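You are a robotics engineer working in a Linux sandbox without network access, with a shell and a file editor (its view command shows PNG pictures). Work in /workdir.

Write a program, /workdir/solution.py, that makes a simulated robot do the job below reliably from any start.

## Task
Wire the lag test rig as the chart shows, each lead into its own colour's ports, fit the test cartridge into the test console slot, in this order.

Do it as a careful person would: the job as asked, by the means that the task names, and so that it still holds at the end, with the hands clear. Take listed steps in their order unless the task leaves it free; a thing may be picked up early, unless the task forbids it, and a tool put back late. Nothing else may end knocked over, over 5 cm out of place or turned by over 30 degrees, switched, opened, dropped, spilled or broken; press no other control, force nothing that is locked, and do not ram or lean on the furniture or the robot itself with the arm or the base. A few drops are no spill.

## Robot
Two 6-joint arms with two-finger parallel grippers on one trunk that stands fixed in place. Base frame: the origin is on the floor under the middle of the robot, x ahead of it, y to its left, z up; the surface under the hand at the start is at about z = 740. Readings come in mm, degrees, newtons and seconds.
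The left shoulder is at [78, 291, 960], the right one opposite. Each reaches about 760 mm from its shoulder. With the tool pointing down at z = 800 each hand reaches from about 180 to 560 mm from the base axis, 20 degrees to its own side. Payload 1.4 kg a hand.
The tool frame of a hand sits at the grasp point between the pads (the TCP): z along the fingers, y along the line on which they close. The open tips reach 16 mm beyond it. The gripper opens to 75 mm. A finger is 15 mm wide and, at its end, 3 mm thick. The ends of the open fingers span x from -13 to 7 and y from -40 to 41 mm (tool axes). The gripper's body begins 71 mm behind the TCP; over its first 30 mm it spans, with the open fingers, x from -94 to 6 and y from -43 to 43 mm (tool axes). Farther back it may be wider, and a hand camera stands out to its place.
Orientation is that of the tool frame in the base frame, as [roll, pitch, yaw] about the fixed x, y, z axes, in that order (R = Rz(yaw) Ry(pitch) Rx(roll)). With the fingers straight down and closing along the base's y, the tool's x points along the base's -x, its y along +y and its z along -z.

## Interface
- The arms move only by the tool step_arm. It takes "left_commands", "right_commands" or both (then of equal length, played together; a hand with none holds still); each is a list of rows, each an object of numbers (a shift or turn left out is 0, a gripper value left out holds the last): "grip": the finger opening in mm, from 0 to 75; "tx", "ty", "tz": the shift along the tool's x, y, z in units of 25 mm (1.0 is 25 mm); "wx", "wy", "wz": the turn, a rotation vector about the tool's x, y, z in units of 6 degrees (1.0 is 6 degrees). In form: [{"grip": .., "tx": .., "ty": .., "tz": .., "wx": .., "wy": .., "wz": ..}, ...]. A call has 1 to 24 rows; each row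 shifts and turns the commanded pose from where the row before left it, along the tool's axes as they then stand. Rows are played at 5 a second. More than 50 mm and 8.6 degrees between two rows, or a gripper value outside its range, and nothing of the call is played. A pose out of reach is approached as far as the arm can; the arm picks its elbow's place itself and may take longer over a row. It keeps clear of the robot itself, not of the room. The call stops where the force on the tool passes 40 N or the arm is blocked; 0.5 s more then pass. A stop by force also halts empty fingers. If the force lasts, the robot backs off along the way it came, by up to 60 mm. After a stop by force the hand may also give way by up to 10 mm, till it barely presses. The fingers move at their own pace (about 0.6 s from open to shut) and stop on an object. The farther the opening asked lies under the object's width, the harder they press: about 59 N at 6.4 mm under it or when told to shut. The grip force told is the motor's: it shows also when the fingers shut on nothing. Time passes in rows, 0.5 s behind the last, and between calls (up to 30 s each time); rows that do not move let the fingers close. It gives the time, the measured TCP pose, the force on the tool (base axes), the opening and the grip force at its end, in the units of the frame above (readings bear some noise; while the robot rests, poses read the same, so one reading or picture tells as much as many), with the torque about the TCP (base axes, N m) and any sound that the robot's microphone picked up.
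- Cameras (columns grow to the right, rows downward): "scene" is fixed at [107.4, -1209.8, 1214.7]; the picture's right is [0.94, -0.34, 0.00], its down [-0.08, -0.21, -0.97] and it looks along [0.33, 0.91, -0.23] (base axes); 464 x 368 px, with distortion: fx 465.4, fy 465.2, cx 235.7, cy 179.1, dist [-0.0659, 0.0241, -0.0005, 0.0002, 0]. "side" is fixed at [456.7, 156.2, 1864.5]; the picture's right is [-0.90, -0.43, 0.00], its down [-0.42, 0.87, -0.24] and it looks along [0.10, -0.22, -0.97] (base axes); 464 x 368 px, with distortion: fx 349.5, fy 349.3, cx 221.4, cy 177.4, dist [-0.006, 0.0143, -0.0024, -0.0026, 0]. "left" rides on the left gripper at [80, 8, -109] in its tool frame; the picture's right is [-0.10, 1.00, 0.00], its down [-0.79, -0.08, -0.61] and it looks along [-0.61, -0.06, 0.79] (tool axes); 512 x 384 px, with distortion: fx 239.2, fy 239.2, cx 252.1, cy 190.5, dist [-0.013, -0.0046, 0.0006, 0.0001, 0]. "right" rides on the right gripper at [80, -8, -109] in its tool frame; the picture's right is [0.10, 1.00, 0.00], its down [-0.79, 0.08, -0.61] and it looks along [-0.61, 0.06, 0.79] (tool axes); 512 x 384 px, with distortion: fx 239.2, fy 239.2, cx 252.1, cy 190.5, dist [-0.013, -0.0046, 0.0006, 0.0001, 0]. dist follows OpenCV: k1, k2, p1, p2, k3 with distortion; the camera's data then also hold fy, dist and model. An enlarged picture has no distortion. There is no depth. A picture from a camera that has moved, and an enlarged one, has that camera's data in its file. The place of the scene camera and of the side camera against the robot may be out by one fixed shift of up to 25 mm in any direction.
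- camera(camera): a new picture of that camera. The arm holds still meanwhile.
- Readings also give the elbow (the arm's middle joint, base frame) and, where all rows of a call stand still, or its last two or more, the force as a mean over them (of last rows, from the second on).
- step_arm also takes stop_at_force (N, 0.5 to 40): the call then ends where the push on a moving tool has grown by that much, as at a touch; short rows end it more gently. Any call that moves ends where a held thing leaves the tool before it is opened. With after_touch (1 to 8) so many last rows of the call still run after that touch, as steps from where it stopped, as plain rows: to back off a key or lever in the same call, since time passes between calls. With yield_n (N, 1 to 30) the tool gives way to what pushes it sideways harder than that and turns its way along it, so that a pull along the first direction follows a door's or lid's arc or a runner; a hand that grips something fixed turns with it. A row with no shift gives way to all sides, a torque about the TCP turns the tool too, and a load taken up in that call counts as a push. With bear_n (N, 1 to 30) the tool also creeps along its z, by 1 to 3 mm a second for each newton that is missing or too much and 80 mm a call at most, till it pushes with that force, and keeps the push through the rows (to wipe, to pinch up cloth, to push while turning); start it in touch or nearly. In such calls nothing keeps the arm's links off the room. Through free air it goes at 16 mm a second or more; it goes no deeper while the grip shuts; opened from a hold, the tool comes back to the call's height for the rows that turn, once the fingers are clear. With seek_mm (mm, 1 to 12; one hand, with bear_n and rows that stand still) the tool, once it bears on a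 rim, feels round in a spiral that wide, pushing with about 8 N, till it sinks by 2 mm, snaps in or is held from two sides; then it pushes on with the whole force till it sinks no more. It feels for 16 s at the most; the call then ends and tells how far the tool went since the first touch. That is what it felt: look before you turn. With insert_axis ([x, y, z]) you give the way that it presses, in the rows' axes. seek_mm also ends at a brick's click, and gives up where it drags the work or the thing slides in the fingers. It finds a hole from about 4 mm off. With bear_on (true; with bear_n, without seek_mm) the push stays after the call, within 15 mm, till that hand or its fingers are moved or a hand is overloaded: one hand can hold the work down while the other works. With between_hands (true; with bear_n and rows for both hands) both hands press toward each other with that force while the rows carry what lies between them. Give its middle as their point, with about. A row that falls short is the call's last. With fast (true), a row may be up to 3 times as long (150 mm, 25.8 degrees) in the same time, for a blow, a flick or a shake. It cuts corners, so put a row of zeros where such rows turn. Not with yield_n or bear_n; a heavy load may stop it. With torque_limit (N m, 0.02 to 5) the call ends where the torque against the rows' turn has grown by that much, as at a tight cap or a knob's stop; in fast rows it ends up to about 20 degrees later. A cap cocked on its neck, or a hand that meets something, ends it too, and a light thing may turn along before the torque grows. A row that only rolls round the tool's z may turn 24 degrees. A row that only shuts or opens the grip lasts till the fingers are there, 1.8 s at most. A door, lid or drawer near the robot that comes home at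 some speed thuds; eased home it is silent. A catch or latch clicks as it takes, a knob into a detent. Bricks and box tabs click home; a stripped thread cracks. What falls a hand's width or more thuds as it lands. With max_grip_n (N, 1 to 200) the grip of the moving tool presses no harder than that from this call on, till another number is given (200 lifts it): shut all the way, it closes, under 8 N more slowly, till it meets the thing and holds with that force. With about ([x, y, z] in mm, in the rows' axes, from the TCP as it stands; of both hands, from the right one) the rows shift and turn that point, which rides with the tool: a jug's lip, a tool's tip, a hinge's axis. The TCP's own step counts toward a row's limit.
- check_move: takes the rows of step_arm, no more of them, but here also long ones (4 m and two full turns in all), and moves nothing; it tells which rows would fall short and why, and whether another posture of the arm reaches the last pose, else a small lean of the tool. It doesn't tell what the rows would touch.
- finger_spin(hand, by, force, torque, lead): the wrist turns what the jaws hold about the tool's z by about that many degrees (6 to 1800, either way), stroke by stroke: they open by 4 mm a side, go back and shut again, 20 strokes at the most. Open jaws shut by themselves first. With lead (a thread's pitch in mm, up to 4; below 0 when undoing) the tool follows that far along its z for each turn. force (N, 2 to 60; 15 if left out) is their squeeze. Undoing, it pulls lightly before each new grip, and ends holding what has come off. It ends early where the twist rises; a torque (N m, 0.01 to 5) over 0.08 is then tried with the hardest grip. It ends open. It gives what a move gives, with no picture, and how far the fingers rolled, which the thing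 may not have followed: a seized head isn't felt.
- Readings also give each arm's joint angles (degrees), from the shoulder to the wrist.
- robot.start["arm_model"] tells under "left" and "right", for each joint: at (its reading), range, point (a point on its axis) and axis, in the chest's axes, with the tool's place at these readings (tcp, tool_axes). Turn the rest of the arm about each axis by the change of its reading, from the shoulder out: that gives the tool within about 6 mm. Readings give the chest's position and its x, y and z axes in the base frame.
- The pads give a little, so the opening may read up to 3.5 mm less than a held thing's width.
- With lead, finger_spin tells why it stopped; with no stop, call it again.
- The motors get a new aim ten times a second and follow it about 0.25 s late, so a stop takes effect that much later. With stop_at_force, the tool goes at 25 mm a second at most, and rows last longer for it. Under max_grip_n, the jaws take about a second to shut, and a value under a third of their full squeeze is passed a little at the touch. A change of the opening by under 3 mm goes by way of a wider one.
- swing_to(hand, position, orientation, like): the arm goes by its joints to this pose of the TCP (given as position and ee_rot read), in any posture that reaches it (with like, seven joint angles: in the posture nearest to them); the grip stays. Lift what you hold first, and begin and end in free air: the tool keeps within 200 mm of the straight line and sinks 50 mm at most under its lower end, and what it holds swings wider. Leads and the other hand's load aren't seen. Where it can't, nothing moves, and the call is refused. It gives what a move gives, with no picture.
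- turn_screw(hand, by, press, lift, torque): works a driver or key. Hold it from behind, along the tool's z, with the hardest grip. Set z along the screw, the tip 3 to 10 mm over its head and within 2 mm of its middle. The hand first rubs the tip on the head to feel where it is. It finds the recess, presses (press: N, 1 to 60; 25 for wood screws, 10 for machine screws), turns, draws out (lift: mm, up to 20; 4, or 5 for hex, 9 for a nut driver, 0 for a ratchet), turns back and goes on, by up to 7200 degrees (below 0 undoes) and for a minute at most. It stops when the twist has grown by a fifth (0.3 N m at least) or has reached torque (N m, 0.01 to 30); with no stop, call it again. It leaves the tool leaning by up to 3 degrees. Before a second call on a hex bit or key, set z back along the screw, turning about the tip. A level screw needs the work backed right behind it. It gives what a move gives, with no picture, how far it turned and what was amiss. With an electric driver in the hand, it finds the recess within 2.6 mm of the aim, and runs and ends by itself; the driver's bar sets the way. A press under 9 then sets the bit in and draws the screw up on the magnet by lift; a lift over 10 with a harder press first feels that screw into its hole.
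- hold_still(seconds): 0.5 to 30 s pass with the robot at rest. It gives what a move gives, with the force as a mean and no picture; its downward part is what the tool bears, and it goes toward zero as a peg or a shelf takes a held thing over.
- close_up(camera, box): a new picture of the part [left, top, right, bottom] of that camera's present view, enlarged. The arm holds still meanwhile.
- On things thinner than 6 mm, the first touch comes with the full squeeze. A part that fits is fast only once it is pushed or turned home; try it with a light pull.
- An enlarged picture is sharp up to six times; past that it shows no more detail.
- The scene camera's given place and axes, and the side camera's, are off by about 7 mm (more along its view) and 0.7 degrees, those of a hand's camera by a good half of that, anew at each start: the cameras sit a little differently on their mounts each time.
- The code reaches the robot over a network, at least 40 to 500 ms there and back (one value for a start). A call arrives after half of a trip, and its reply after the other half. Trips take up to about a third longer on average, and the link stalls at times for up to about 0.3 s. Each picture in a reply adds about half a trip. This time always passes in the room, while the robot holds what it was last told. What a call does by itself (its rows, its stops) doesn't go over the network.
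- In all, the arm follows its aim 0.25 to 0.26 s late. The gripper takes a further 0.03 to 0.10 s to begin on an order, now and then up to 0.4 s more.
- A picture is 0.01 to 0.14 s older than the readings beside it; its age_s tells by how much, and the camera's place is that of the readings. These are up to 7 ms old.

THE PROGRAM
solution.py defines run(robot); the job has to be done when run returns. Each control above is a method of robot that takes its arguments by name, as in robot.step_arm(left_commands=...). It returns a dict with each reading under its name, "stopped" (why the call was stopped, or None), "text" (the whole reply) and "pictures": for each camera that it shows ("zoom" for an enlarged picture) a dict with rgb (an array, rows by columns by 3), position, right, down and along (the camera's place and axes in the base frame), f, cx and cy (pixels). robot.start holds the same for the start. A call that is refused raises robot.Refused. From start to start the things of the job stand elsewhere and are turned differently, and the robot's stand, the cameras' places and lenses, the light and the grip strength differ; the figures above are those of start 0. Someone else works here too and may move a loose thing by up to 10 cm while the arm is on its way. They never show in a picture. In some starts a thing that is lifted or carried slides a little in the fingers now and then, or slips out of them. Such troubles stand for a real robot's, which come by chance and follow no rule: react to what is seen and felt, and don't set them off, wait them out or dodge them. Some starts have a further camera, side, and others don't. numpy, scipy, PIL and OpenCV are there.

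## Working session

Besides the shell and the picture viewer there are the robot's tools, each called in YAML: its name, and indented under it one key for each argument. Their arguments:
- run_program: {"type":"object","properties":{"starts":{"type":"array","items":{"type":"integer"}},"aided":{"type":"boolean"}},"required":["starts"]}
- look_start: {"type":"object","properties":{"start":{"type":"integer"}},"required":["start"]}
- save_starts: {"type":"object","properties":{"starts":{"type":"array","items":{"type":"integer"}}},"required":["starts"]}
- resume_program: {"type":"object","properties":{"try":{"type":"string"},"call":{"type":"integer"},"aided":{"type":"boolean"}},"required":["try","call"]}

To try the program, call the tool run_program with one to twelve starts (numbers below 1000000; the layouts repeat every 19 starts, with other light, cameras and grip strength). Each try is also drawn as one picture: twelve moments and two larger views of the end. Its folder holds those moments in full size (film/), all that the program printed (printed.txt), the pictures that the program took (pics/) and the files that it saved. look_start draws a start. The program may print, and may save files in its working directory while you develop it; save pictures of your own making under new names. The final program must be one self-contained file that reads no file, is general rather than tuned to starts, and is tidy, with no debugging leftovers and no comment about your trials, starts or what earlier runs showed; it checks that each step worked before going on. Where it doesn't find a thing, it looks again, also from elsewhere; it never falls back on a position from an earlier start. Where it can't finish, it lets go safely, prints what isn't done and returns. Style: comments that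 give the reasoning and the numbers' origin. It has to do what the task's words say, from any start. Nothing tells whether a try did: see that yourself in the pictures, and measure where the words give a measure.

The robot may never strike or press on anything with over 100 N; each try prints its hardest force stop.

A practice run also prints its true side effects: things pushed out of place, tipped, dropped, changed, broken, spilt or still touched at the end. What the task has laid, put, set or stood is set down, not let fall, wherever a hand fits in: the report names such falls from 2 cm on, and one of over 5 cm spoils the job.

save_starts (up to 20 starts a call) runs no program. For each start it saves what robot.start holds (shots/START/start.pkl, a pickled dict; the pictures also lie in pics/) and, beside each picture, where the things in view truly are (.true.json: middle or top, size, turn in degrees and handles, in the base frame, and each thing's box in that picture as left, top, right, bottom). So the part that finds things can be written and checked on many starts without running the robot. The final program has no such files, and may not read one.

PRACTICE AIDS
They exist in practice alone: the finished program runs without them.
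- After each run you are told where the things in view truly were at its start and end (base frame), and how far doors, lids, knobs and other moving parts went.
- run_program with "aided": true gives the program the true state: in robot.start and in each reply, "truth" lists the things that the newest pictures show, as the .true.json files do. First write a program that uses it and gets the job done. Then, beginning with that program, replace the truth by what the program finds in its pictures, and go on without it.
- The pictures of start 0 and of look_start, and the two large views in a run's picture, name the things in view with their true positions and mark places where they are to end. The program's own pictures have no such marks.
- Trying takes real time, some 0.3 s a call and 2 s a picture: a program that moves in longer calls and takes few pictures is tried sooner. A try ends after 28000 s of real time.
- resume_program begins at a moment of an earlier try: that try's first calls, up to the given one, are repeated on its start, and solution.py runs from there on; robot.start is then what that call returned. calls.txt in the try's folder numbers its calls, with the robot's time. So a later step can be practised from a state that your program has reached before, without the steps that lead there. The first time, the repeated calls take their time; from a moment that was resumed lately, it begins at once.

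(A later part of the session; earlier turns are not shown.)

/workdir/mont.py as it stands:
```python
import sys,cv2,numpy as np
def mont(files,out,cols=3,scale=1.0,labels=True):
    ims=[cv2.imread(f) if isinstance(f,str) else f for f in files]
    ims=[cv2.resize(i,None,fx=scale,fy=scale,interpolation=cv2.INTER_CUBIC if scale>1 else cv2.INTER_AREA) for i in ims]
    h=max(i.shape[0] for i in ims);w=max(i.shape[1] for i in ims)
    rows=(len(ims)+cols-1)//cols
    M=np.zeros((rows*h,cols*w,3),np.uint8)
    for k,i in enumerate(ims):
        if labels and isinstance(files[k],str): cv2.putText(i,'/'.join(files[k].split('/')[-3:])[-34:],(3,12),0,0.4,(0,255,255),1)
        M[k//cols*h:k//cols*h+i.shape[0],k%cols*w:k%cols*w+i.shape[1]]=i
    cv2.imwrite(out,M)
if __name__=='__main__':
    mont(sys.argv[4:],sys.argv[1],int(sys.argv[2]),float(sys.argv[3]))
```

View /workdir/tmp/c.png

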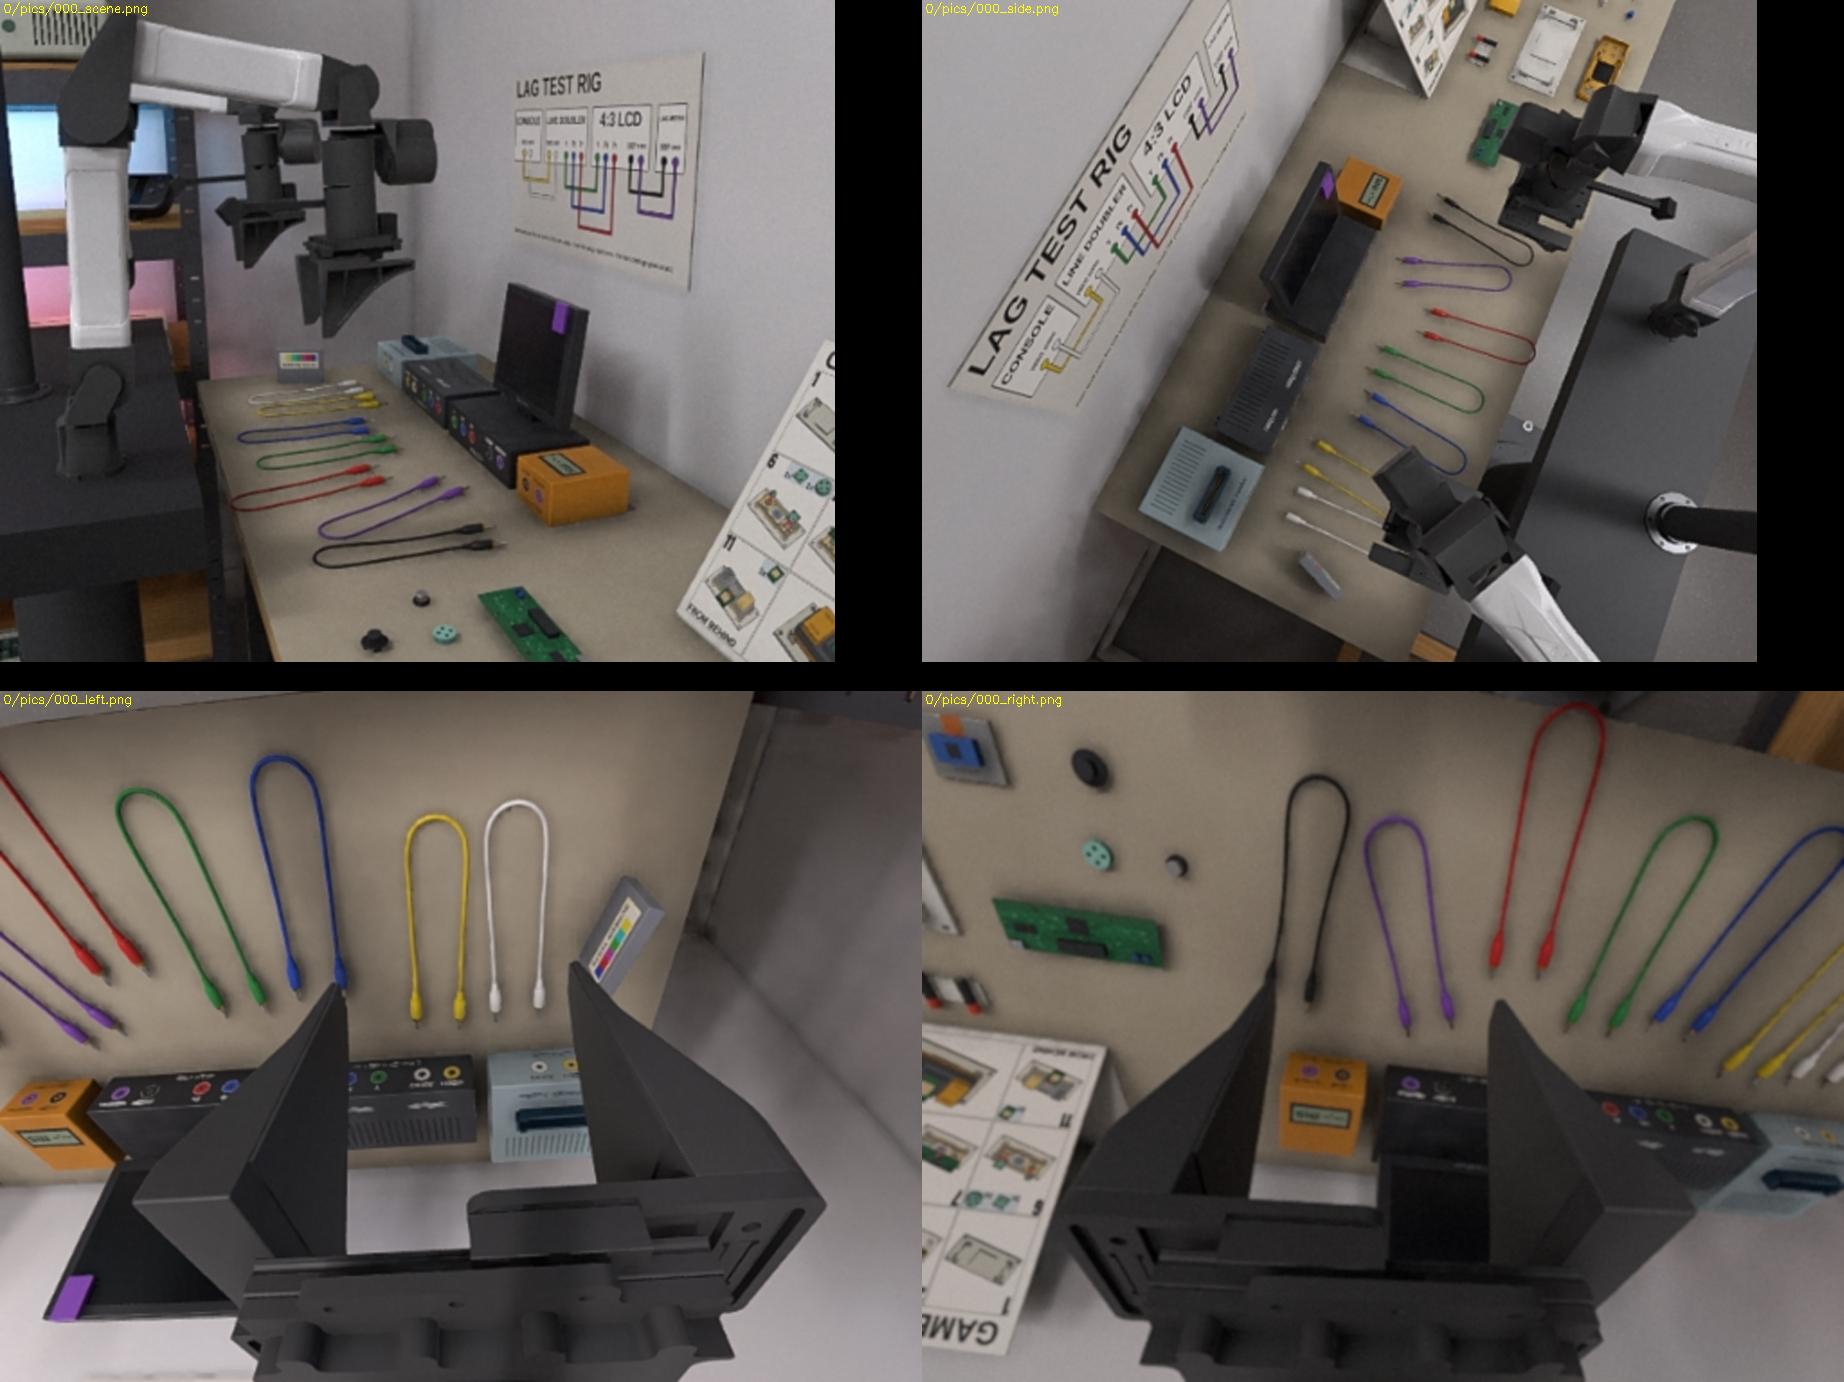

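View /workdir/tmp/a.png

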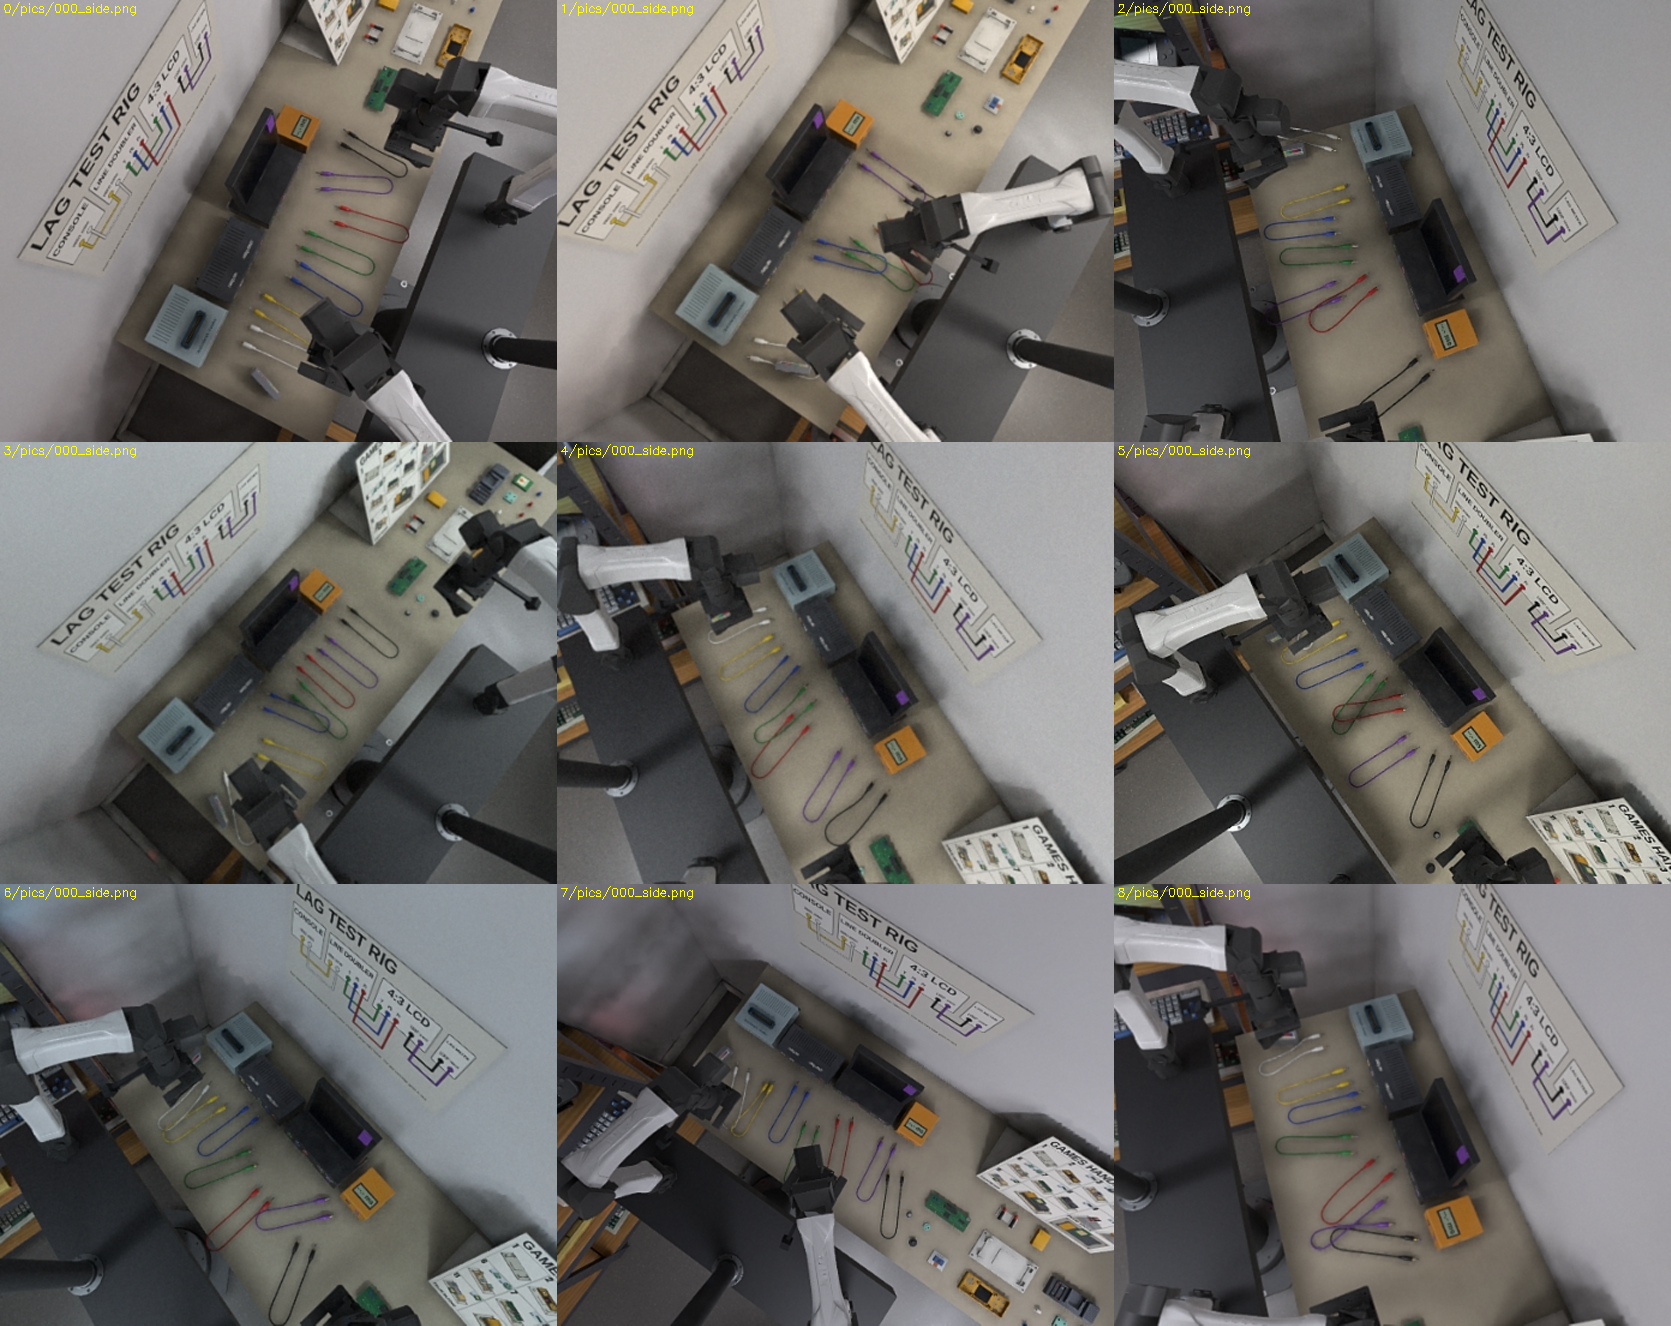

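View /workdir/tmp/b.png

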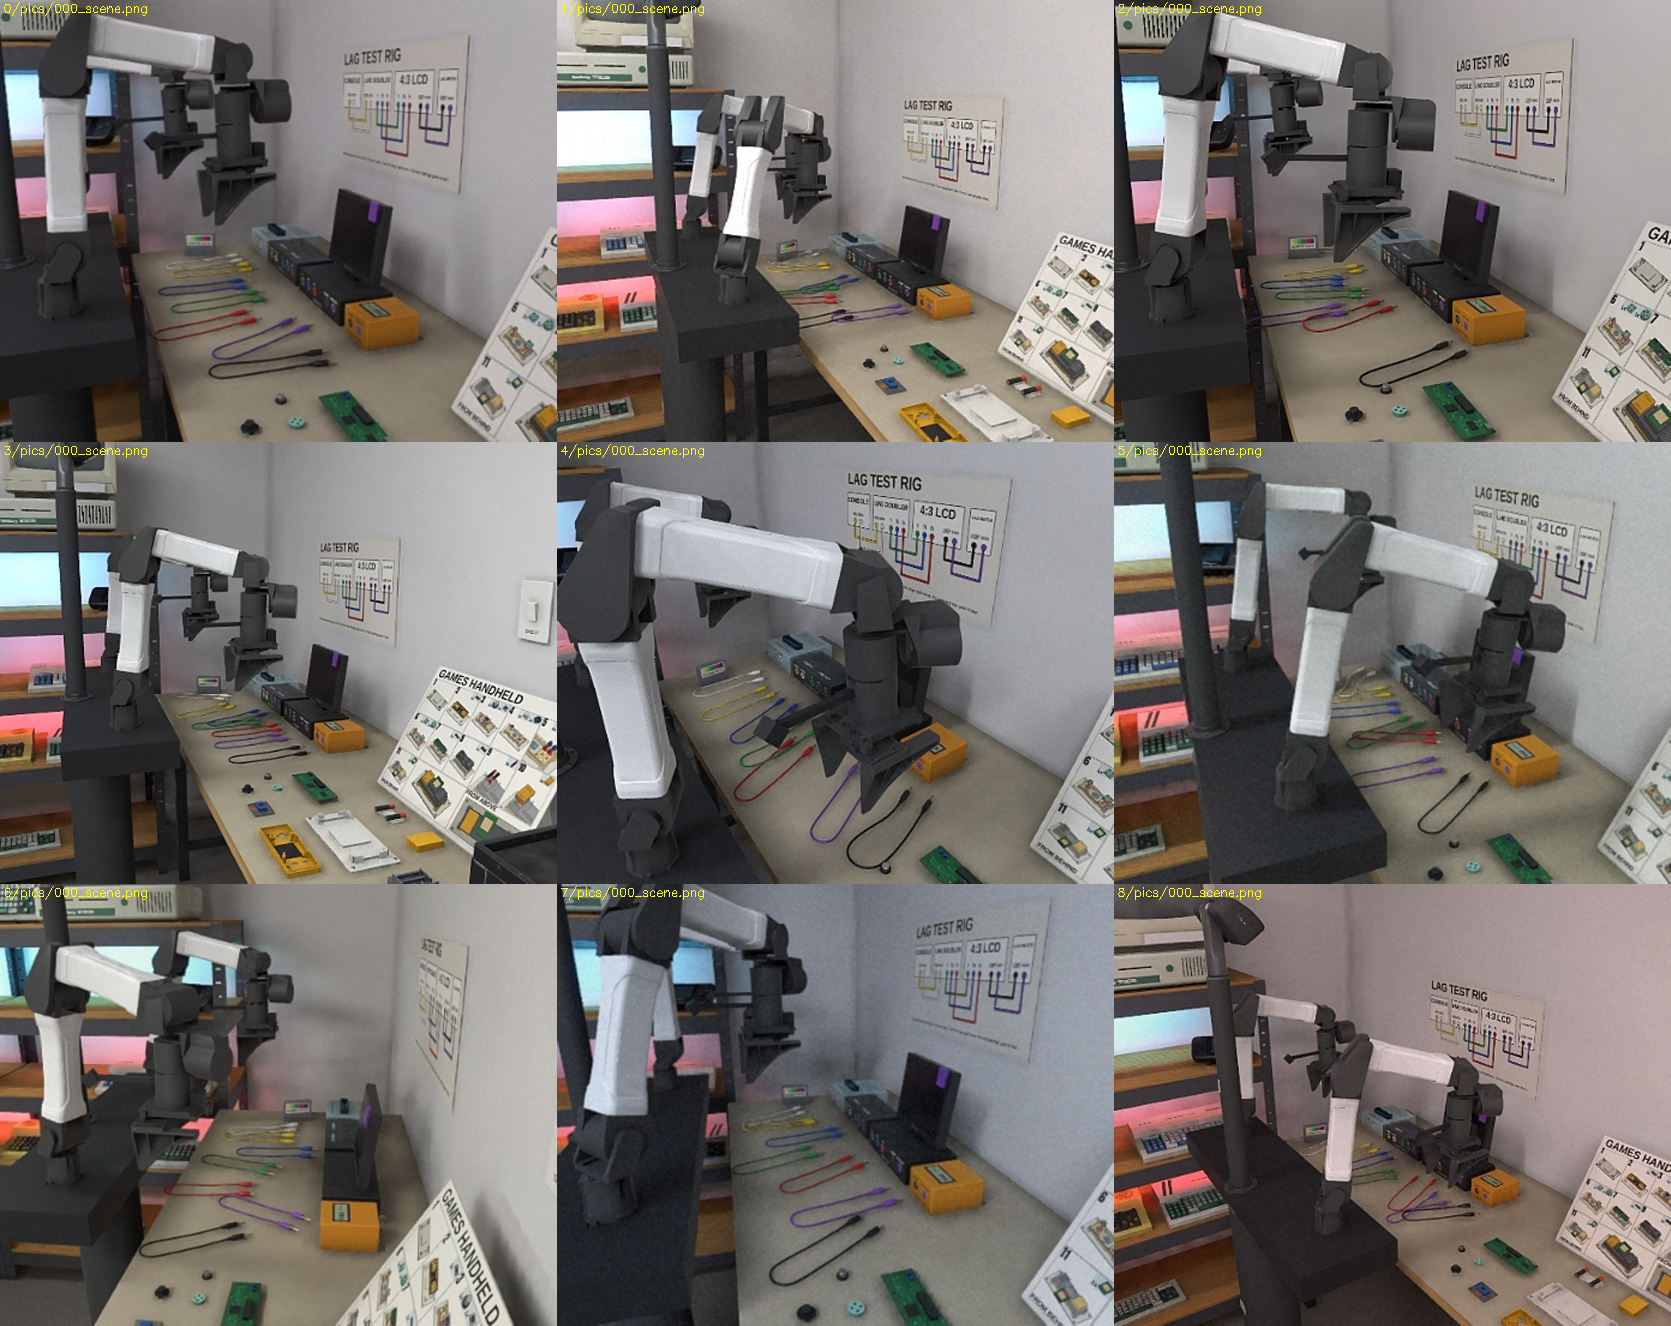

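```bash
cd /workdir; cat > tmp/t.py <<'E'
import json,glob,pickle
for s in range(19):
    T={}
    for f in glob.glob(f'shots/{s}/pics/*.true.json'):
        for t in json.load(open(f))['things']:
            T[(t['name'],tuple(t.get('centre',[])))]=t
    d=pickle.load(open(f'shots/{s}/start.pkl','rb'))
    print(s,d['chest position'],d['left_position'],d['right_position'],'f',d['pictures']['left']['f'],d['pictures']['right']['f'],d['pictures']['left']['rgb'].shape)
    print('   ',' '.join(f"{k[0][:3]}({k[1][0]:.0f},{k[1][1]:.0f},{k[1][2]:.0f},{t.get('yaw',0)+90:.0f})" for k,t in T.items() if 'plug' in k[0]))
    print('   ',set(k[0] for k in T if 'plug' not in k[0] and 'lead' not in k[0]))
E
python3 tmp/t.py
cat > solution.py <<'E'
import numpy as np
def run(robot):
    print(robot.start.get('truth'))
    r=robot.close_up(camera='scene',box=[275,20,400,170])
    print(r['text']); print({k:v for k,v in r['pictures']['zoom'].items() if k!='rgb'}, r['pictures']['zoom']['rgb'].shape)
    robot.close_up(camera='side',box=[0,0,220,240])
    robot.close_up(camera='scene',box=[200,170,360,300])
    robot.close_up(camera='left',box=[215,150,335,240])
    robot.close_up(camera='left',box=[300,90,400,175])
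    robot.close_up(camera='side',box=[115,230,245,340])
    robot.close_up(camera='right',box=[190,150,320,250])
    r=robot.step_arm(left_commands=[{'tz':0.2}])
    print(r.keys(), r['pictures'].keys()); print(r['text'])
    print([a for a in dir(robot) if not a.startswith('_')])
E
```

```text
0 [0.1, -0.1, 960.1] [287.2, 169.2, 1006.8] [306.2, -301.5, 1002.1] f 239.2 239.2 (384, 512, 3)
    yel(491,167,746,-5) yel(487,121,746,-5) whi(483,251,746,2) whi(484,205,746,2) gre(452,-37,746,2) gre(453,-83,746,2) blu(443,50,746,-6) blu(437,5,746,-6) red(397,-139,746,8) red(403,-185,746,8)
    set()
1 [0.0, 0.0, 960.1] [331.5, 215.5, 983.5] [266.2, -48.9, 984.1] f 239.2 239.2 (384, 512, 3)
    yel(478,224,746,-12) yel(468,179,746,-12) whi(482,387,746,20) whi(498,344,746,20) gre(421,25,746,6) gre(418,-16,746,-5) blu(488,79,746,18) blu(505,36,746,17) red(384,-74,746,-17) red(371,-115,746,-20)
    set()
2 [0.0, 0.0, 960.0] [273.9, 190.2, 1021.7] [290.2, -417.0, 980.6] f 239.2 239.2 (384, 512, 3)
    yel(479,217,746,0) yel(479,171,746,0) whi(508,393,746,-36) whi(480,356,746,-37) gre(443,33,746,-16) gre(430,-11,746,-16) blu(419,130,746,-13) blu(409,85,746,-13) red(454,-65,746,19) red(469,-108,746,19)
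    set()
3 [0.1, -0.4, 960.0] [309.7, 246.4, 983.4] [283.4, -423.5, 981.1] f 239.2 239.2 (384, 512, 3)
    yel(418,207,746,21) yel(435,164,746,21) whi(455,316,746,-34) whi(429,278,746,-34) gre(461,12,746,1) gre(463,-32,746,-4) blu(496,97,746,20) blu(511,52,746,19) red(503,-64,746,-1) red(502,-110,746,-1)
    set()
4 [-0.0, -0.2, 959.9] [332.3, 216.5, 983.3] [280.6, -432.7, 982.1] f 239.2 239.2 (384, 512, 3)
    yel(454,208,746,5) yel(458,162,746,5) whi(480,304,746,-12) whi(471,259,746,-12) gre(465,8,746,21) gre(463,-45,746,15) blu(464,120,746,21) blu(480,77,746,21) red(396,-47,746,19) red(419,-99,746,21)
    set()
5 [0.0, 0.1, 960.1] [316.4, 235.5, 1022.8] [298.7, -394.8, 976.8] f 239.2 239.2 (384, 512, 3)
    yel(448,274,746,-8) yel(441,228,746,-8) whi(440,425,746,25) whi(459,383,746,25) gre(430,83,746,11) gre(448,45,746,13) blu(439,172,746,-14) blu(428,127,746,-14) red(460,-10,746,-25) red(442,-46,746,-28)
    set()
6 [-0.2, 0.1, 960.1] [334.0, 212.9, 983.4] [281.8, -427.2, 979.6] f 239.2 239.2 (384, 512, 3)
    yel(463,223,746,-2) yel(463,179,746,-3) whi(468,305,746,17) whi(466,266,746,20) gre(434,25,746,-19) gre(420,-19,746,-19) blu(518,134,746,0) blu(518,88,746,0) red(387,-82,746,4) red(390,-127,746,4)
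    set()
7 [0.1, 0.2, 959.9] [288.5, 270.9, 982.9] [263.4, -57.8, 984.6] f 239.2 239.2 (384, 512, 3)
    yel(442,244,746,1) yel(447,226,746,5) whi(431,357,746,23) whi(437,313,746,25) gre(399,61,746,14) gre(411,17,746,14) blu(492,161,746,6) blu(497,115,746,6) red(480,-19,746,23) red(498,-61,746,23)
    set()
8 [-0.1, 0.1, 959.7] [313.7, 242.5, 983.0] [285.8, -423.9, 980.5] f 239.2 239.2 (384, 512, 3)
    yel(481,219,746,2) yel(482,173,746,2) whi(447,355,746,-1) whi(446,309,746,-1) gre(443,19,746,-18) gre(429,-25,746,-18) blu(497,135,746,-4) blu(494,89,746,-4) red(479,-68,746,21) red(511,-116,746,24)
    set()
9 [0.2, -0.2, 960.1] [339.4, 205.3, 984.7] [283.7, -424.7, 979.6] f 239.2 239.2 (384, 512, 3)
    yel(456,204,746,-30) yel(433,164,746,-30) whi(509,299,746,-9) whi(502,253,746,-9) gre(429,28,746,19) gre(435,-15,746,15) blu(507,136,746,-11) blu(498,91,746,-11) red(503,-59,746,-5) red(495,-104,746,-11)
    set()
10 [-0.1, 0.1, 960.0] [300.4, 143.2, 1022.4] [306.5, -301.0, 1019.7] f 239.2 239.2 (384, 512, 3)
    yel(495,166,746,14) yel(507,121,746,14) whi(484,253,746,2) whi(486,207,746,2) gre(444,-9,746,2) gre(445,-55,746,2) blu(386,177,746,2) blu(387,130,746,0) red(467,-129,746,8) red(474,-174,746,8)
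    set()
11 [-0.0, -0.1, 959.9] [296.8, 263.9, 1006.0] [297.3, -399.2, 980.3] f 239.2 239.2 (384, 512, 3)
    yel(426,278,746,3) yel(429,232,746,3) whi(496,306,746,16) whi(508,261,746,16) gre(388,90,746,-9) gre(381,44,746,-9) blu(457,175,746,0) blu(456,129,746,0) red(477,-32,746,23) red(495,-74,746,23)
    set()
12 [-0.1, -0.1, 960.0] [295.7, 260.5, 1025.4] [297.6, -396.6, 982.4] f 239.2 239.2 (384, 512, 3)
    yel(377,250,746,7) yel(382,205,746,7) whi(362,347,746,15) whi(373,302,746,15) gre(381,79,746,-20) gre(365,35,746,-20) blu(462,140,746,-13) blu(452,95,746,-13) red(397,-28,746,-21) red(380,-71,746,-21)
    set()
13 [-0.1, 0.1, 960.1] [320.8, 288.6, 983.3] [295.6, -403.7, 979.3] f 239.2 239.2 (384, 512, 3)
    yel(466,258,746,30) yel(490,202,746,27) whi(441,353,746,-17) whi(428,309,746,-17) gre(455,63,746,10) gre(462,18,746,10) blu(514,165,747,178) blu(466,106,746,117) red(454,-35,746,23) red(472,-77,746,23)
    set()
14 [0.1, -0.1, 960.0] [316.3, 238.5, 983.1] [284.0, -422.1, 980.0] f 239.2 239.2 (384, 512, 3)
    yel(440,195,746,-7) yel(434,149,746,-7) whi(507,355,746,14) whi(518,310,746,14) gre(429,-3,746,-15) gre(430,-26,746,-9) blu(489,100,746,6) blu(491,55,746,3) red(385,-75,746,14) red(396,-120,746,13)
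    set()
15 [-0.1, -0.1, 960.2] [305.1, 289.2, 983.5] [266.7, -49.6, 984.6] f 239.2 239.2 (384, 512, 3)
    yel(473,250,746,7) yel(478,204,746,7) whi(498,355,746,-4) whi(495,309,746,-4) gre(421,89,746,5) gre(431,33,746,10) blu(484,172,746,2) blu(485,126,746,2) red(511,79,746,-14) red(498,35,746,-7)
    set()
16 [-0.0, -0.2, 960.0] [315.8, 239.7, 1007.1] [270.7, -9.4, 985.7] f 239.2 239.2 (384, 512, 3)
    yel(450,276,746,7) yel(455,230,746,7) whi(414,356,746,9) whi(421,310,746,9) gre(358,67,746,16) gre(371,20,746,14) blu(443,183,746,-3) blu(441,137,746,-3) red(459,55,746,-20) red(444,12,746,-20)
    set()
17 [0.1, -0.1, 959.8] [351.1, 251.6, 984.0] [286.6, -421.2, 979.9] f 239.2 239.2 (384, 512, 3)
    yel(387,215,746,-12) yel(377,170,746,-12) whi(418,301,746,-23) whi(400,259,746,-23) gre(416,12,746,32) gre(440,-28,746,30) blu(364,109,746,25) blu(384,68,746,25) red(369,-53,746,30) red(388,-93,746,25)
    set()
18 [-0.0, -0.1, 960.0] [295.2, 157.1, 984.0] [265.4, -63.2, 983.6] f 239.2 239.2 (384, 512, 3)
    yel(500,197,746,11) yel(508,152,746,11) whi(500,323,746,-34) whi(474,286,746,-34) gre(466,8,746,-7) gre(472,-34,746,-6) blu(474,100,746,15) blu(463,62,746,24) red(415,-75,746,16) red(428,-119,746,16)
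    set()
```

run_program:
  starts: [0]
  aided: true

```text
start 0: the program ran to its end; ended at 4 s after 8 calls; force stops 0; side effects: none; picture: runs/002_start0/film.png
truly, at the start (base frame, mm): yellow lead middle [377.0, 153.0, 743.0]; yellow plug middle [491.0, 167.0, 746.0], turned -95.0 degrees; yellow plug middle [487.0, 121.0, 746.0], turned -95.0 degrees; white lead middle [371.0, 224.0, 743.0]; white plug middle [483.0, 251.0, 746.0], turned -88.0 degrees; white plug middle [484.0, 205.0, 746.0], turned -88.0 degrees; green lead middle [341.0, -64.0, 743.0]; green plug middle [452.0, -37.0, 746.0], turned -88.0 degrees; green plug middle [453.0, -83.0, 746.0], turned -88.0 degrees; blue lead middle [329.0, 40.0, 743.0]; blue plug middle [443.0, 50.0, 746.0], turned -96.0 degrees; blue plug middle [437.0, 5.0, 746.0], turned -96.0 degrees; red lead middle [289.0, -178.0, 743.0]; red plug middle [397.0, -139.0, 746.0], turned -82.0 degrees; red plug middle [403.0, -185.0, 746.0], turned -82.0 degrees; black lead middle [360.0, -364.0, 743.0]
truly, at the end (base frame, mm): yellow lead middle [377.0, 153.0, 743.0]; yellow plug middle [491.0, 167.0, 746.0], turned -95.0 degrees; yellow plug middle [487.0, 121.0, 746.0], turned -95.0 degrees; white lead middle [371.0, 224.0, 743.0]; white plug middle [483.0, 251.0, 746.0], turned -88.0 degrees; white plug middle [484.0, 205.0, 746.0], turned -88.0 degrees; green lead middle [341.0, -64.0, 743.0]; green plug middle [452.0, -37.0, 746.0], turned -88.0 degrees; green plug middle [453.0, -83.0, 746.0], turned -88.0 degrees; blue lead middle [329.0, 40.0, 743.0]; blue plug middle [443.0, 50.0, 746.0], turned -96.0 degrees; blue plug middle [437.0, 5.0, 746.0], turned -96.0 degrees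; red lead middle [289.0, -178.0, 743.0]; red plug middle [397.0, -139.0, 746.0], turned -82.0 degrees; red plug middle [403.0, -185.0, 746.0], turned -82.0 degrees; black lead middle [360.0, -364.0, 743.0]
[414.0, 7.0, 746.0], [419.0, 53.0, 746.0]], 'top_z': 746.0}, {'name': 'blue plug', 'centre': [443.0, 50.0, 746.0], 'size': [12.0, 12.0, 52.0], 'yaw': -96.0, 'tilt': 90, 'foot_top_z': [740.0, 752.0]}, {'name': 'blue plug', 'centre': [437.0, 5.0, 746.0], 'size': [12.0, 12.0, 52.0], 'yaw': -96.0, 'tilt': 90, 'foot_top_z': [740.0, 752.0]}, {'name': 'red lead', 'centre': [289.0, -178.0, 743.0], 'corners': [[373.0, -143.0, 746.0], [215.0, -173.0, 742.0], [219.0, -204.0, 742.0], [379.0, -188.0, 746.0]], 'top_z': 746.0}, {'name': 'red plug', 'centre': [397.0, -139.0, 746.0], 'size': [12.0, 12.0, 52.0], 'yaw': -82.0, 'tilt': 90, 'foot_top_z': [740.0, 752.0]}, {'name': 'red plug', 'centre': [403.0, -185.0, 746.0], 'size': [12.0, 12.0, 52.0], 'yaw': -82.0, 'tilt': 90, 'foot_top_z': [740.0, 752.0]}, {'name': 'black lead', 'centre': [360.0, -364.0, 743.0], 'corners': [[289.0, -341.0, 742.0], [285.0, -371.0, 742.0], [445.0, -393.0, 746.0], [450.0, -355.0, 746.0]], 'top_z': 746.0}]
2.45 times; it has an f, cx and cy of its own
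{'position': array([  107.4, -1209.8,  1214.7]), 'right': array([ 0.9393, -0.3431,  0.    ]), 'down': array([-0.0785, -0.2148, -0.9735]), 'along': array([ 0.334 ,  0.9144, -0.2287]), 'f': 1141.5, 'cx': -20.7, 'cy': 395.9, 'age_s': 0.026} (374, 464, 3)
dict_keys(['stopped', 'text', 't', 'left_position', 'left_ee_rot', 'left_wrist_force', 'left_wrist_torque', 'left_finger_gap', 'left_grip_force', 'left_joint angles', 'left_elbow', 'right_position', 'right_ee_rot', 'right_wrist_force', 'right_wrist_torque', 'right_finger_gap', 'right_grip_force', 'right_joint angles', 'right_elbow', "left joints allow a turn about the tool's z of", 'chest position', 'chest axes', 'truth', 'pictures']) dict_keys([])
t: 3.6
left_position: [288.1, 168.7, 1006.0]
left_ee_rot: [-179.3, 0.1, 179.5]
left_wrist_force: [2.2, -1.5, 3.1]
left_wrist_torque: [0.06, 0.06, -0.01]
left_finger_gap: 74.9
left_grip_force: 0.1
left_joint angles: [25.5, 6.5, 0.0, 91.8, 81.3, 89.4, 24.9]
left_elbow: [105.0, 278.9, 1221.9]
right_position: [306.2, -301.6, 1002.1]
right_ee_rot: [-179.7, 0.1, -179.3]
right_wrist_force: [0.3, 0.6, 0.5]
right_wrist_torque: [-0.01, -0.02, 0.02]
right_finger_gap: 74.9
right_grip_force: 0.0
right_joint angles: [0.0, 4.0, 0.0, 95.4, 80.5, 90.3, -0.8]
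right_elbow: [97.9, -300.0, 1222.9]
left joints allow a turn about the tool's z of: [150.0, -90.0]
chest position: [0.1, -0.1, 960.1]
chest axes: [[1.0, 0.0, 0.0], [0.0, 1.0, 0.0], [0.0, 0.0, 1.0]]
['Refused', 'start']
```

```bash
cd /workdir; ls runs runs/002_start0 runs/002_start0/*/; cat runs/002_start0/calls.txt; python3 mont.py tmp/a.png 3 1.2 runs/002_start0/pics/*zoom*.png
```

```text
runs:
002_start0

runs/002_start0:
calls.txt
film
film.png
pics
printed.txt
solution.py

runs/002_start0/film/:
00_0s.png
01_0s.png
02_0s.png
03_0s.png
04_0s.png
05_0s.png
06_4s.png
07_4s.png
08_4s.png
09_4s.png
10_4s.png
11_4s.png

runs/002_start0/pics/:
000_left.json
000_left.png
000_right.json
000_right.png
000_scene.json
000_scene.png
000_side.json
000_side.png
001_zoom.json
001_zoom.png
002_zoom.json
002_zoom.png
003_zoom.json
003_zoom.png
004_zoom.json
004_zoom.png
005_zoom.json
005_zoom.png
006_zoom.json
006_zoom.png
007_zoom.json
007_zoom.png
1 0.2 s close_up
2 0.5 s close_up
3 0.9 s close_up
4 1.3 s close_up
5 1.7 s close_up
6 2.1 s close_up
7 2.4 s close_up
8 3.6 s step_arm
```

View /workdir/tmp/a.png

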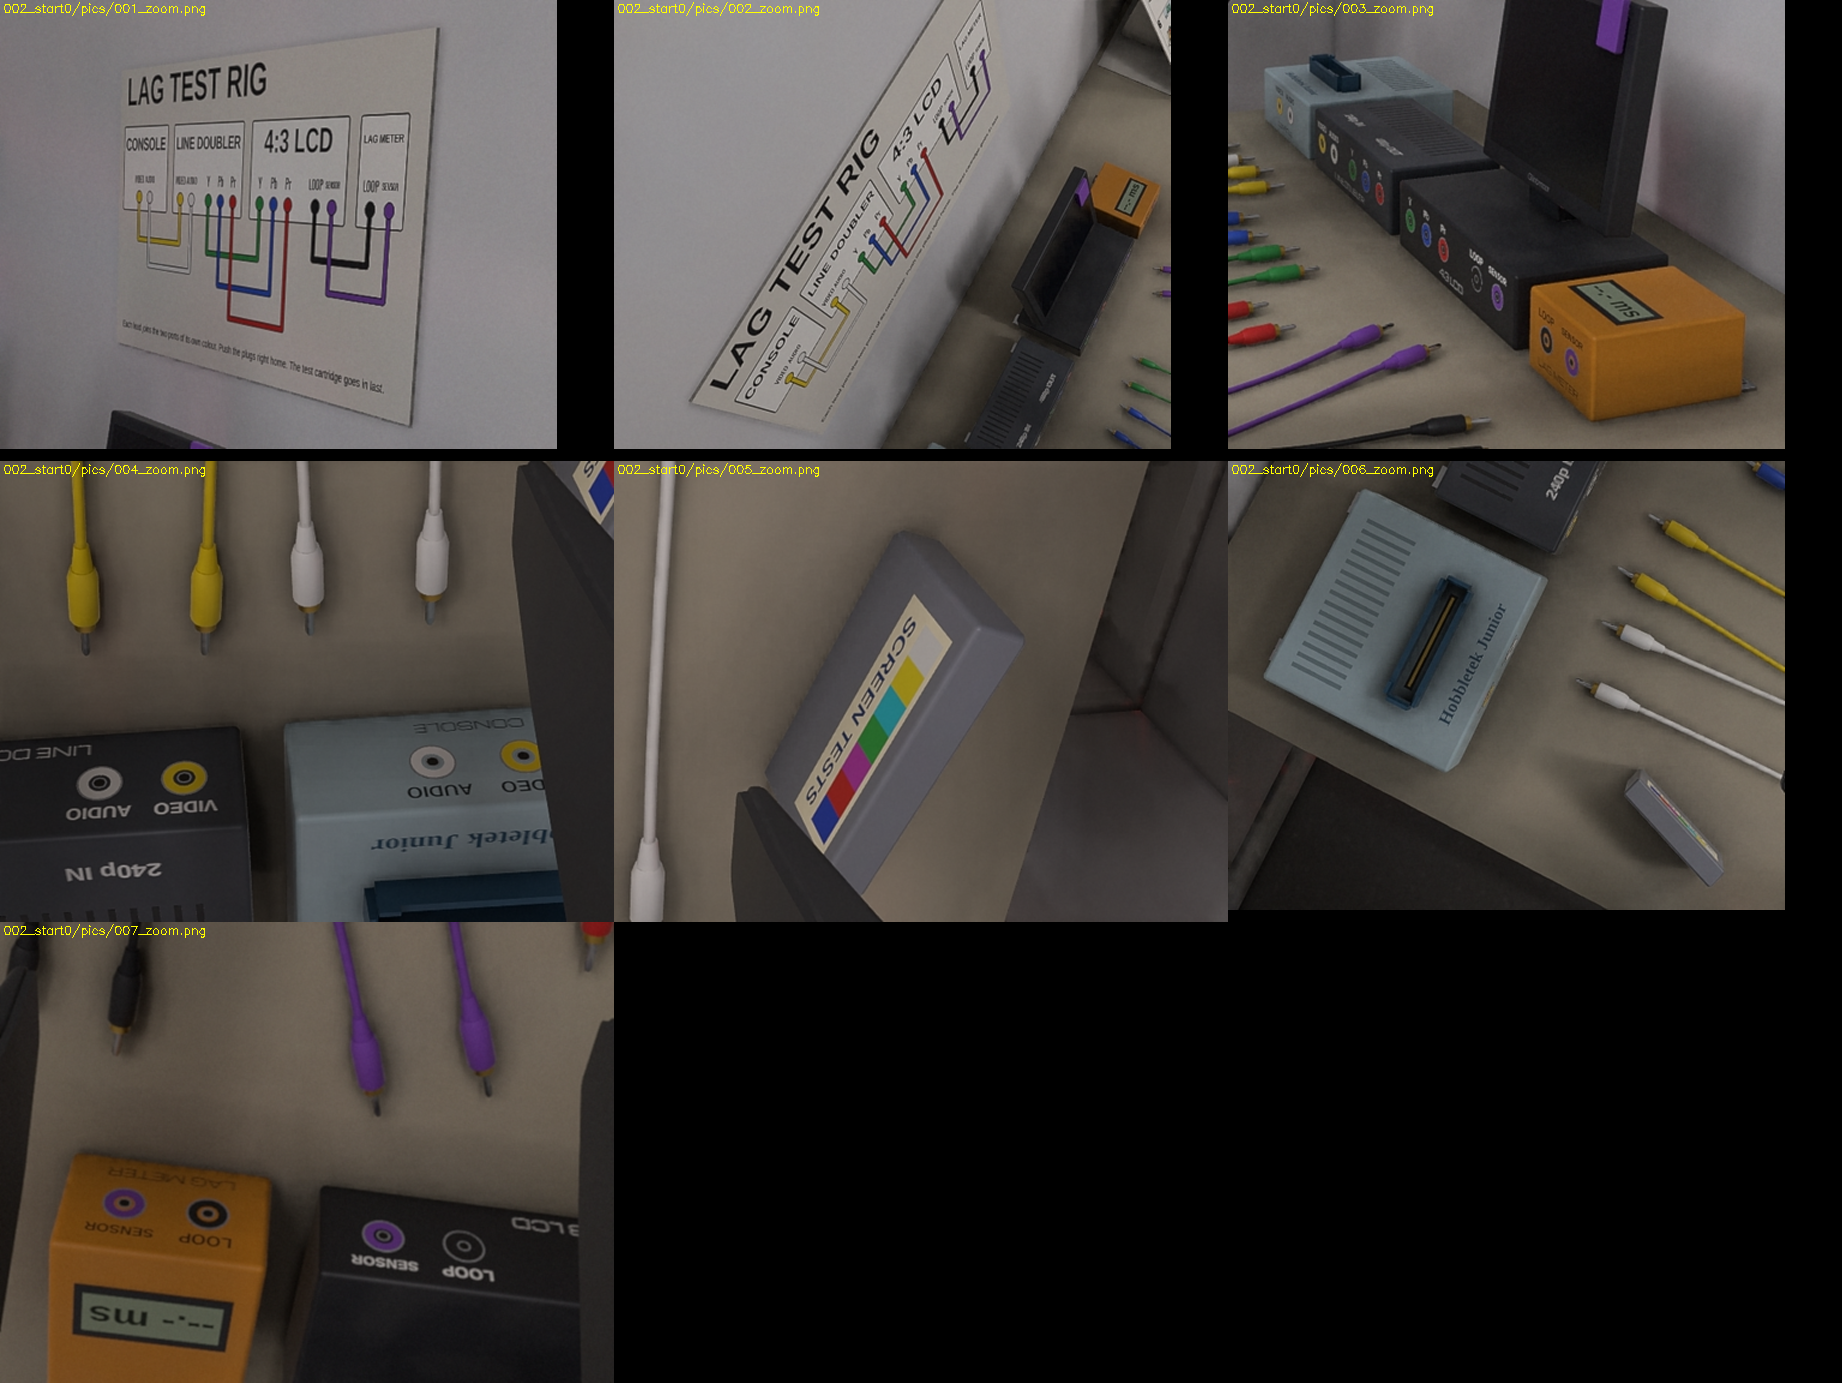

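```bash
cd /workdir; cat > solution.py <<'E'
import numpy as np, time, os, sys
from scipy.spatial.transform import Rotation as Ro
np.set_printoptions(precision=1,suppress=True,linewidth=200)
def run(robot):
    print(os.getcwd(), os.path.exists('/workdir/mont.py'), os.cpu_count())
    r=robot.close_up(camera='right',box=[190,150,320,250])
    print([t['name'] for t in r['truth']])
    r=robot.close_up(camera='left',box=[300,90,400,175])
    print([t['name'] for t in r['truth']])
    def sh(tag,r): print(tag,r['t'],r['left_position'],r['left_ee_rot'],r['left_wrist_force'],r['left_joint angles'],r['stopped'])
    t0=time.time()
    for i in range(8): sh('z+1',robot.step_arm(left_commands=[{'tz':0.08}]))
    for i in range(8): sh('z-1',robot.step_arm(left_commands=[{'tz':-0.08}]))
    for i in range(8): sh('y+1',robot.step_arm(left_commands=[{'ty':0.08}]))
    for i in range(8): sh('y-1',robot.step_arm(left_commands=[{'ty':-0.08}]))
    sh('z100',robot.step_arm(left_commands=[{'tz':1}]*4))
    sh('still',robot.step_arm(left_commands=[{'tz':0}]*4))
    sh('hold',robot.hold_still(seconds=2))
    sh('x-100',robot.step_arm(left_commands=[{'tx':-1}]*4))
    sh('still',robot.step_arm(left_commands=[{'tz':0}]*4))
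    sh('x+100',robot.step_arm(left_commands=[{'tx':1}]*4))
    sh('z-100',robot.step_arm(left_commands=[{'tz':-1}]*4))
    r=robot.swing_to(hand='left',position=[450,150,850],orientation=[180,30,180]); sh('swing',r); print(r['text'])
    r=robot.check_move(left_commands=[{'tz':1}]); print(r['text'])
    robot.camera(camera='left')
    robot.camera(camera='scene')
    print(time.time()-t0)
E
```

```text
(no output)
```

run_program:
  starts: [0]
  aided: true

```text
start 0: the program ran to its end; ended at 46 s after 45 calls; force stops 0; side effects: none; picture: runs/003_start0/film.png
truly, at the start (base frame, mm): yellow lead middle [377.0, 153.0, 743.0]; yellow plug middle [491.0, 167.0, 746.0], turned -95.0 degrees; yellow plug middle [487.0, 121.0, 746.0], turned -95.0 degrees; white lead middle [371.0, 224.0, 743.0]; white plug middle [483.0, 251.0, 746.0], turned -88.0 degrees; white plug middle [484.0, 205.0, 746.0], turned -88.0 degrees; green lead middle [341.0, -64.0, 743.0]; green plug middle [452.0, -37.0, 746.0], turned -88.0 degrees; green plug middle [453.0, -83.0, 746.0], turned -88.0 degrees; blue lead middle [329.0, 40.0, 743.0]; blue plug middle [443.0, 50.0, 746.0], turned -96.0 degrees; blue plug middle [437.0, 5.0, 746.0], turned -96.0 degrees; red lead middle [289.0, -178.0, 743.0]; red plug middle [397.0, -139.0, 746.0], turned -82.0 degrees; red plug middle [403.0, -185.0, 746.0], turned -82.0 degrees; black lead middle [360.0, -364.0, 743.0]
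truly, at the end (base frame, mm): yellow lead middle [377.0, 153.0, 743.0]; yellow plug middle [491.0, 167.0, 746.0], turned -95.0 degrees; yellow plug middle [487.0, 121.0, 746.0], turned -95.0 degrees; white lead middle [371.0, 224.0, 743.0]; white plug middle [483.0, 251.0, 746.0], turned -88.0 degrees; white plug middle [484.0, 205.0, 746.0], turned -88.0 degrees; green lead middle [341.0, -64.0, 743.0]; green plug middle [452.0, -37.0, 746.0], turned -88.0 degrees; green plug middle [453.0, -83.0, 746.0], turned -88.0 degrees; blue lead middle [329.0, 40.0, 743.0]; blue plug middle [443.0, 50.0, 746.0], turned -96.0 degrees; blue plug middle [437.0, 5.0, 746.0], turned -96.0 degrees; red lead middle [289.0, -178.0, 743.0]; red plug middle [397.0, -139.0, 746.0], turned -82.0 degrees; red plug middle [403.0, -185.0, 746.0], turned -82.0 degrees; black lead middle [360.0, -364.0, 743.0]
 None
y-1 25.8 [289.6, 180.4, 1002.4] [-179.5, -0.4, 179.5] [2.1, -0.8, -0.8] [23.3, 6.1, 0.0, 93.1, 80.9, 89.4, 22.8] None
y-1 26.8 [289.2, 180.0, 1002.5] [-179.5, -0.5, 179.4] [1.0, 0.2, -1.2] [23.4, 6.1, 0.0, 93.1, 81.0, 89.4, 22.9] None
y-1 27.8 [289.4, 179.9, 1002.4] [-179.5, -0.4, 179.4] [3.2, 1.2, -1.2] [23.5, 6.1, 0.0, 93.1, 81.0, 89.4, 22.9] None
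y-1 28.7 [288.3, 177.5, 1002.7] [-179.5, -0.4, 179.2] [0.6, 1.4, -1.9] [23.9, 6.1, 0.0, 93.1, 81.0, 89.4, 23.2] None
y-1 29.7 [287.4, 175.5, 1002.7] [-179.5, -0.4, 179.2] [-0.2, 1.9, -1.9] [24.4, 6.1, 0.0, 93.1, 81.0, 89.4, 23.6] None
y-1 30.6 [286.8, 174.4, 1002.7] [-179.5, -0.4, 179.3] [-2.3, 3.0, -2.7] [24.6, 6.1, 0.0, 93.1, 81.0, 89.4, 23.9] None
y-1 31.6 [287.5, 173.6, 1004.1] [-179.4, -0.2, 179.3] [-3.8, 3.8, -4.0] [24.8, 6.1, 0.0, 92.7, 81.1, 89.4, 24.1] None
z100 33.1 [285.4, 172.4, 914.9] [-179.6, -0.7, 179.3] [1.3, 0.9, 2.1] [25.1, 8.1, 0.0, 111.0, 61.3, 89.4, 24.3] None
still 34.7 [290.2, 170.1, 913.1] [-179.1, 0.5, 179.3] [1.7, 0.3, 2.6] [25.1, 8.1, 0.0, 111.2, 59.9, 89.4, 24.3] None
hold 37.5 [290.0, 170.1, 912.9] [-179.1, 0.4, 179.2] [0.7, 0.5, 2.8] [25.1, 8.1, 0.0, 111.2, 59.9, 89.4, 24.3] None
x-100 39.0 [388.3, 160.5, 907.1] [-178.9, 1.4, -179.9] [-6.8, 1.0, -2.6] [20.3, 27.6, 0.0, 86.6, 64.1, 89.4, 20.3] None
still 40.6 [385.0, 162.3, 907.9] [-179.2, 0.6, 179.8] [-7.8, 1.3, -1.3] [20.3, 27.6, 0.0, 86.5, 65.1, 89.4, 20.1] None
x+100 42.2 [287.9, 170.0, 906.8] [-179.9, -1.5, 178.8] [4.7, -0.1, 1.9] [25.3, 10.1, 0.0, 110.8, 60.5, 89.3, 24.2] None
z-100 43.7 [293.8, 168.1, 998.4] [-179.2, 0.1, 179.3] [0.3, 0.2, -1.8] [25.1, 7.5, 0.0, 92.4, 79.7, 89.4, 24.4] None
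swing 45.1 [432.5, 149.0, 848.2] [179.9, 25.6, 179.9] [2.5, -2.5, 2.3] [24.0, 22.3, 0.0, 109.6, 24.4, 100.1, 21.7] None
t: 45.1
left_position: [432.5, 149.0, 848.2]
left_ee_rot: [179.9, 25.6, 179.9]
left_wrist_force: [2.5, -2.5, 2.3]
left_wrist_torque: [-0.08, 0.13, 0.04]
left_finger_gap: 74.9
left_grip_force: 0.1
left_joint angles: [24.0, 22.3, 0.0, 109.6, 24.4, 100.1, 21.7]
left_elbow: [169.9, 251.1, 1204.0]
right_position: [306.2, -301.6, 1002.1]
right_ee_rot: [-179.7, 0.1, -179.3]
right_wrist_force: [0.0, 0.1, 0.2]
right_wrist_torque: [0.01, 0.01, -0.02]
right_finger_gap: 74.9
right_grip_force: 0.0
right_joint angles: [0.0, 4.0, 0.0, 95.4, 80.5, 90.3, -0.8]
right_elbow: [97.9, -300.0, 1222.9]
chest position: [0.1, -0.1, 960.1]
chest axes: [[1.0, 0.0, 0.0], [0.0, 1.0, 0.0], [0.0, 0.0, 1.0]]
every row is in reach
32.24620509147644
```

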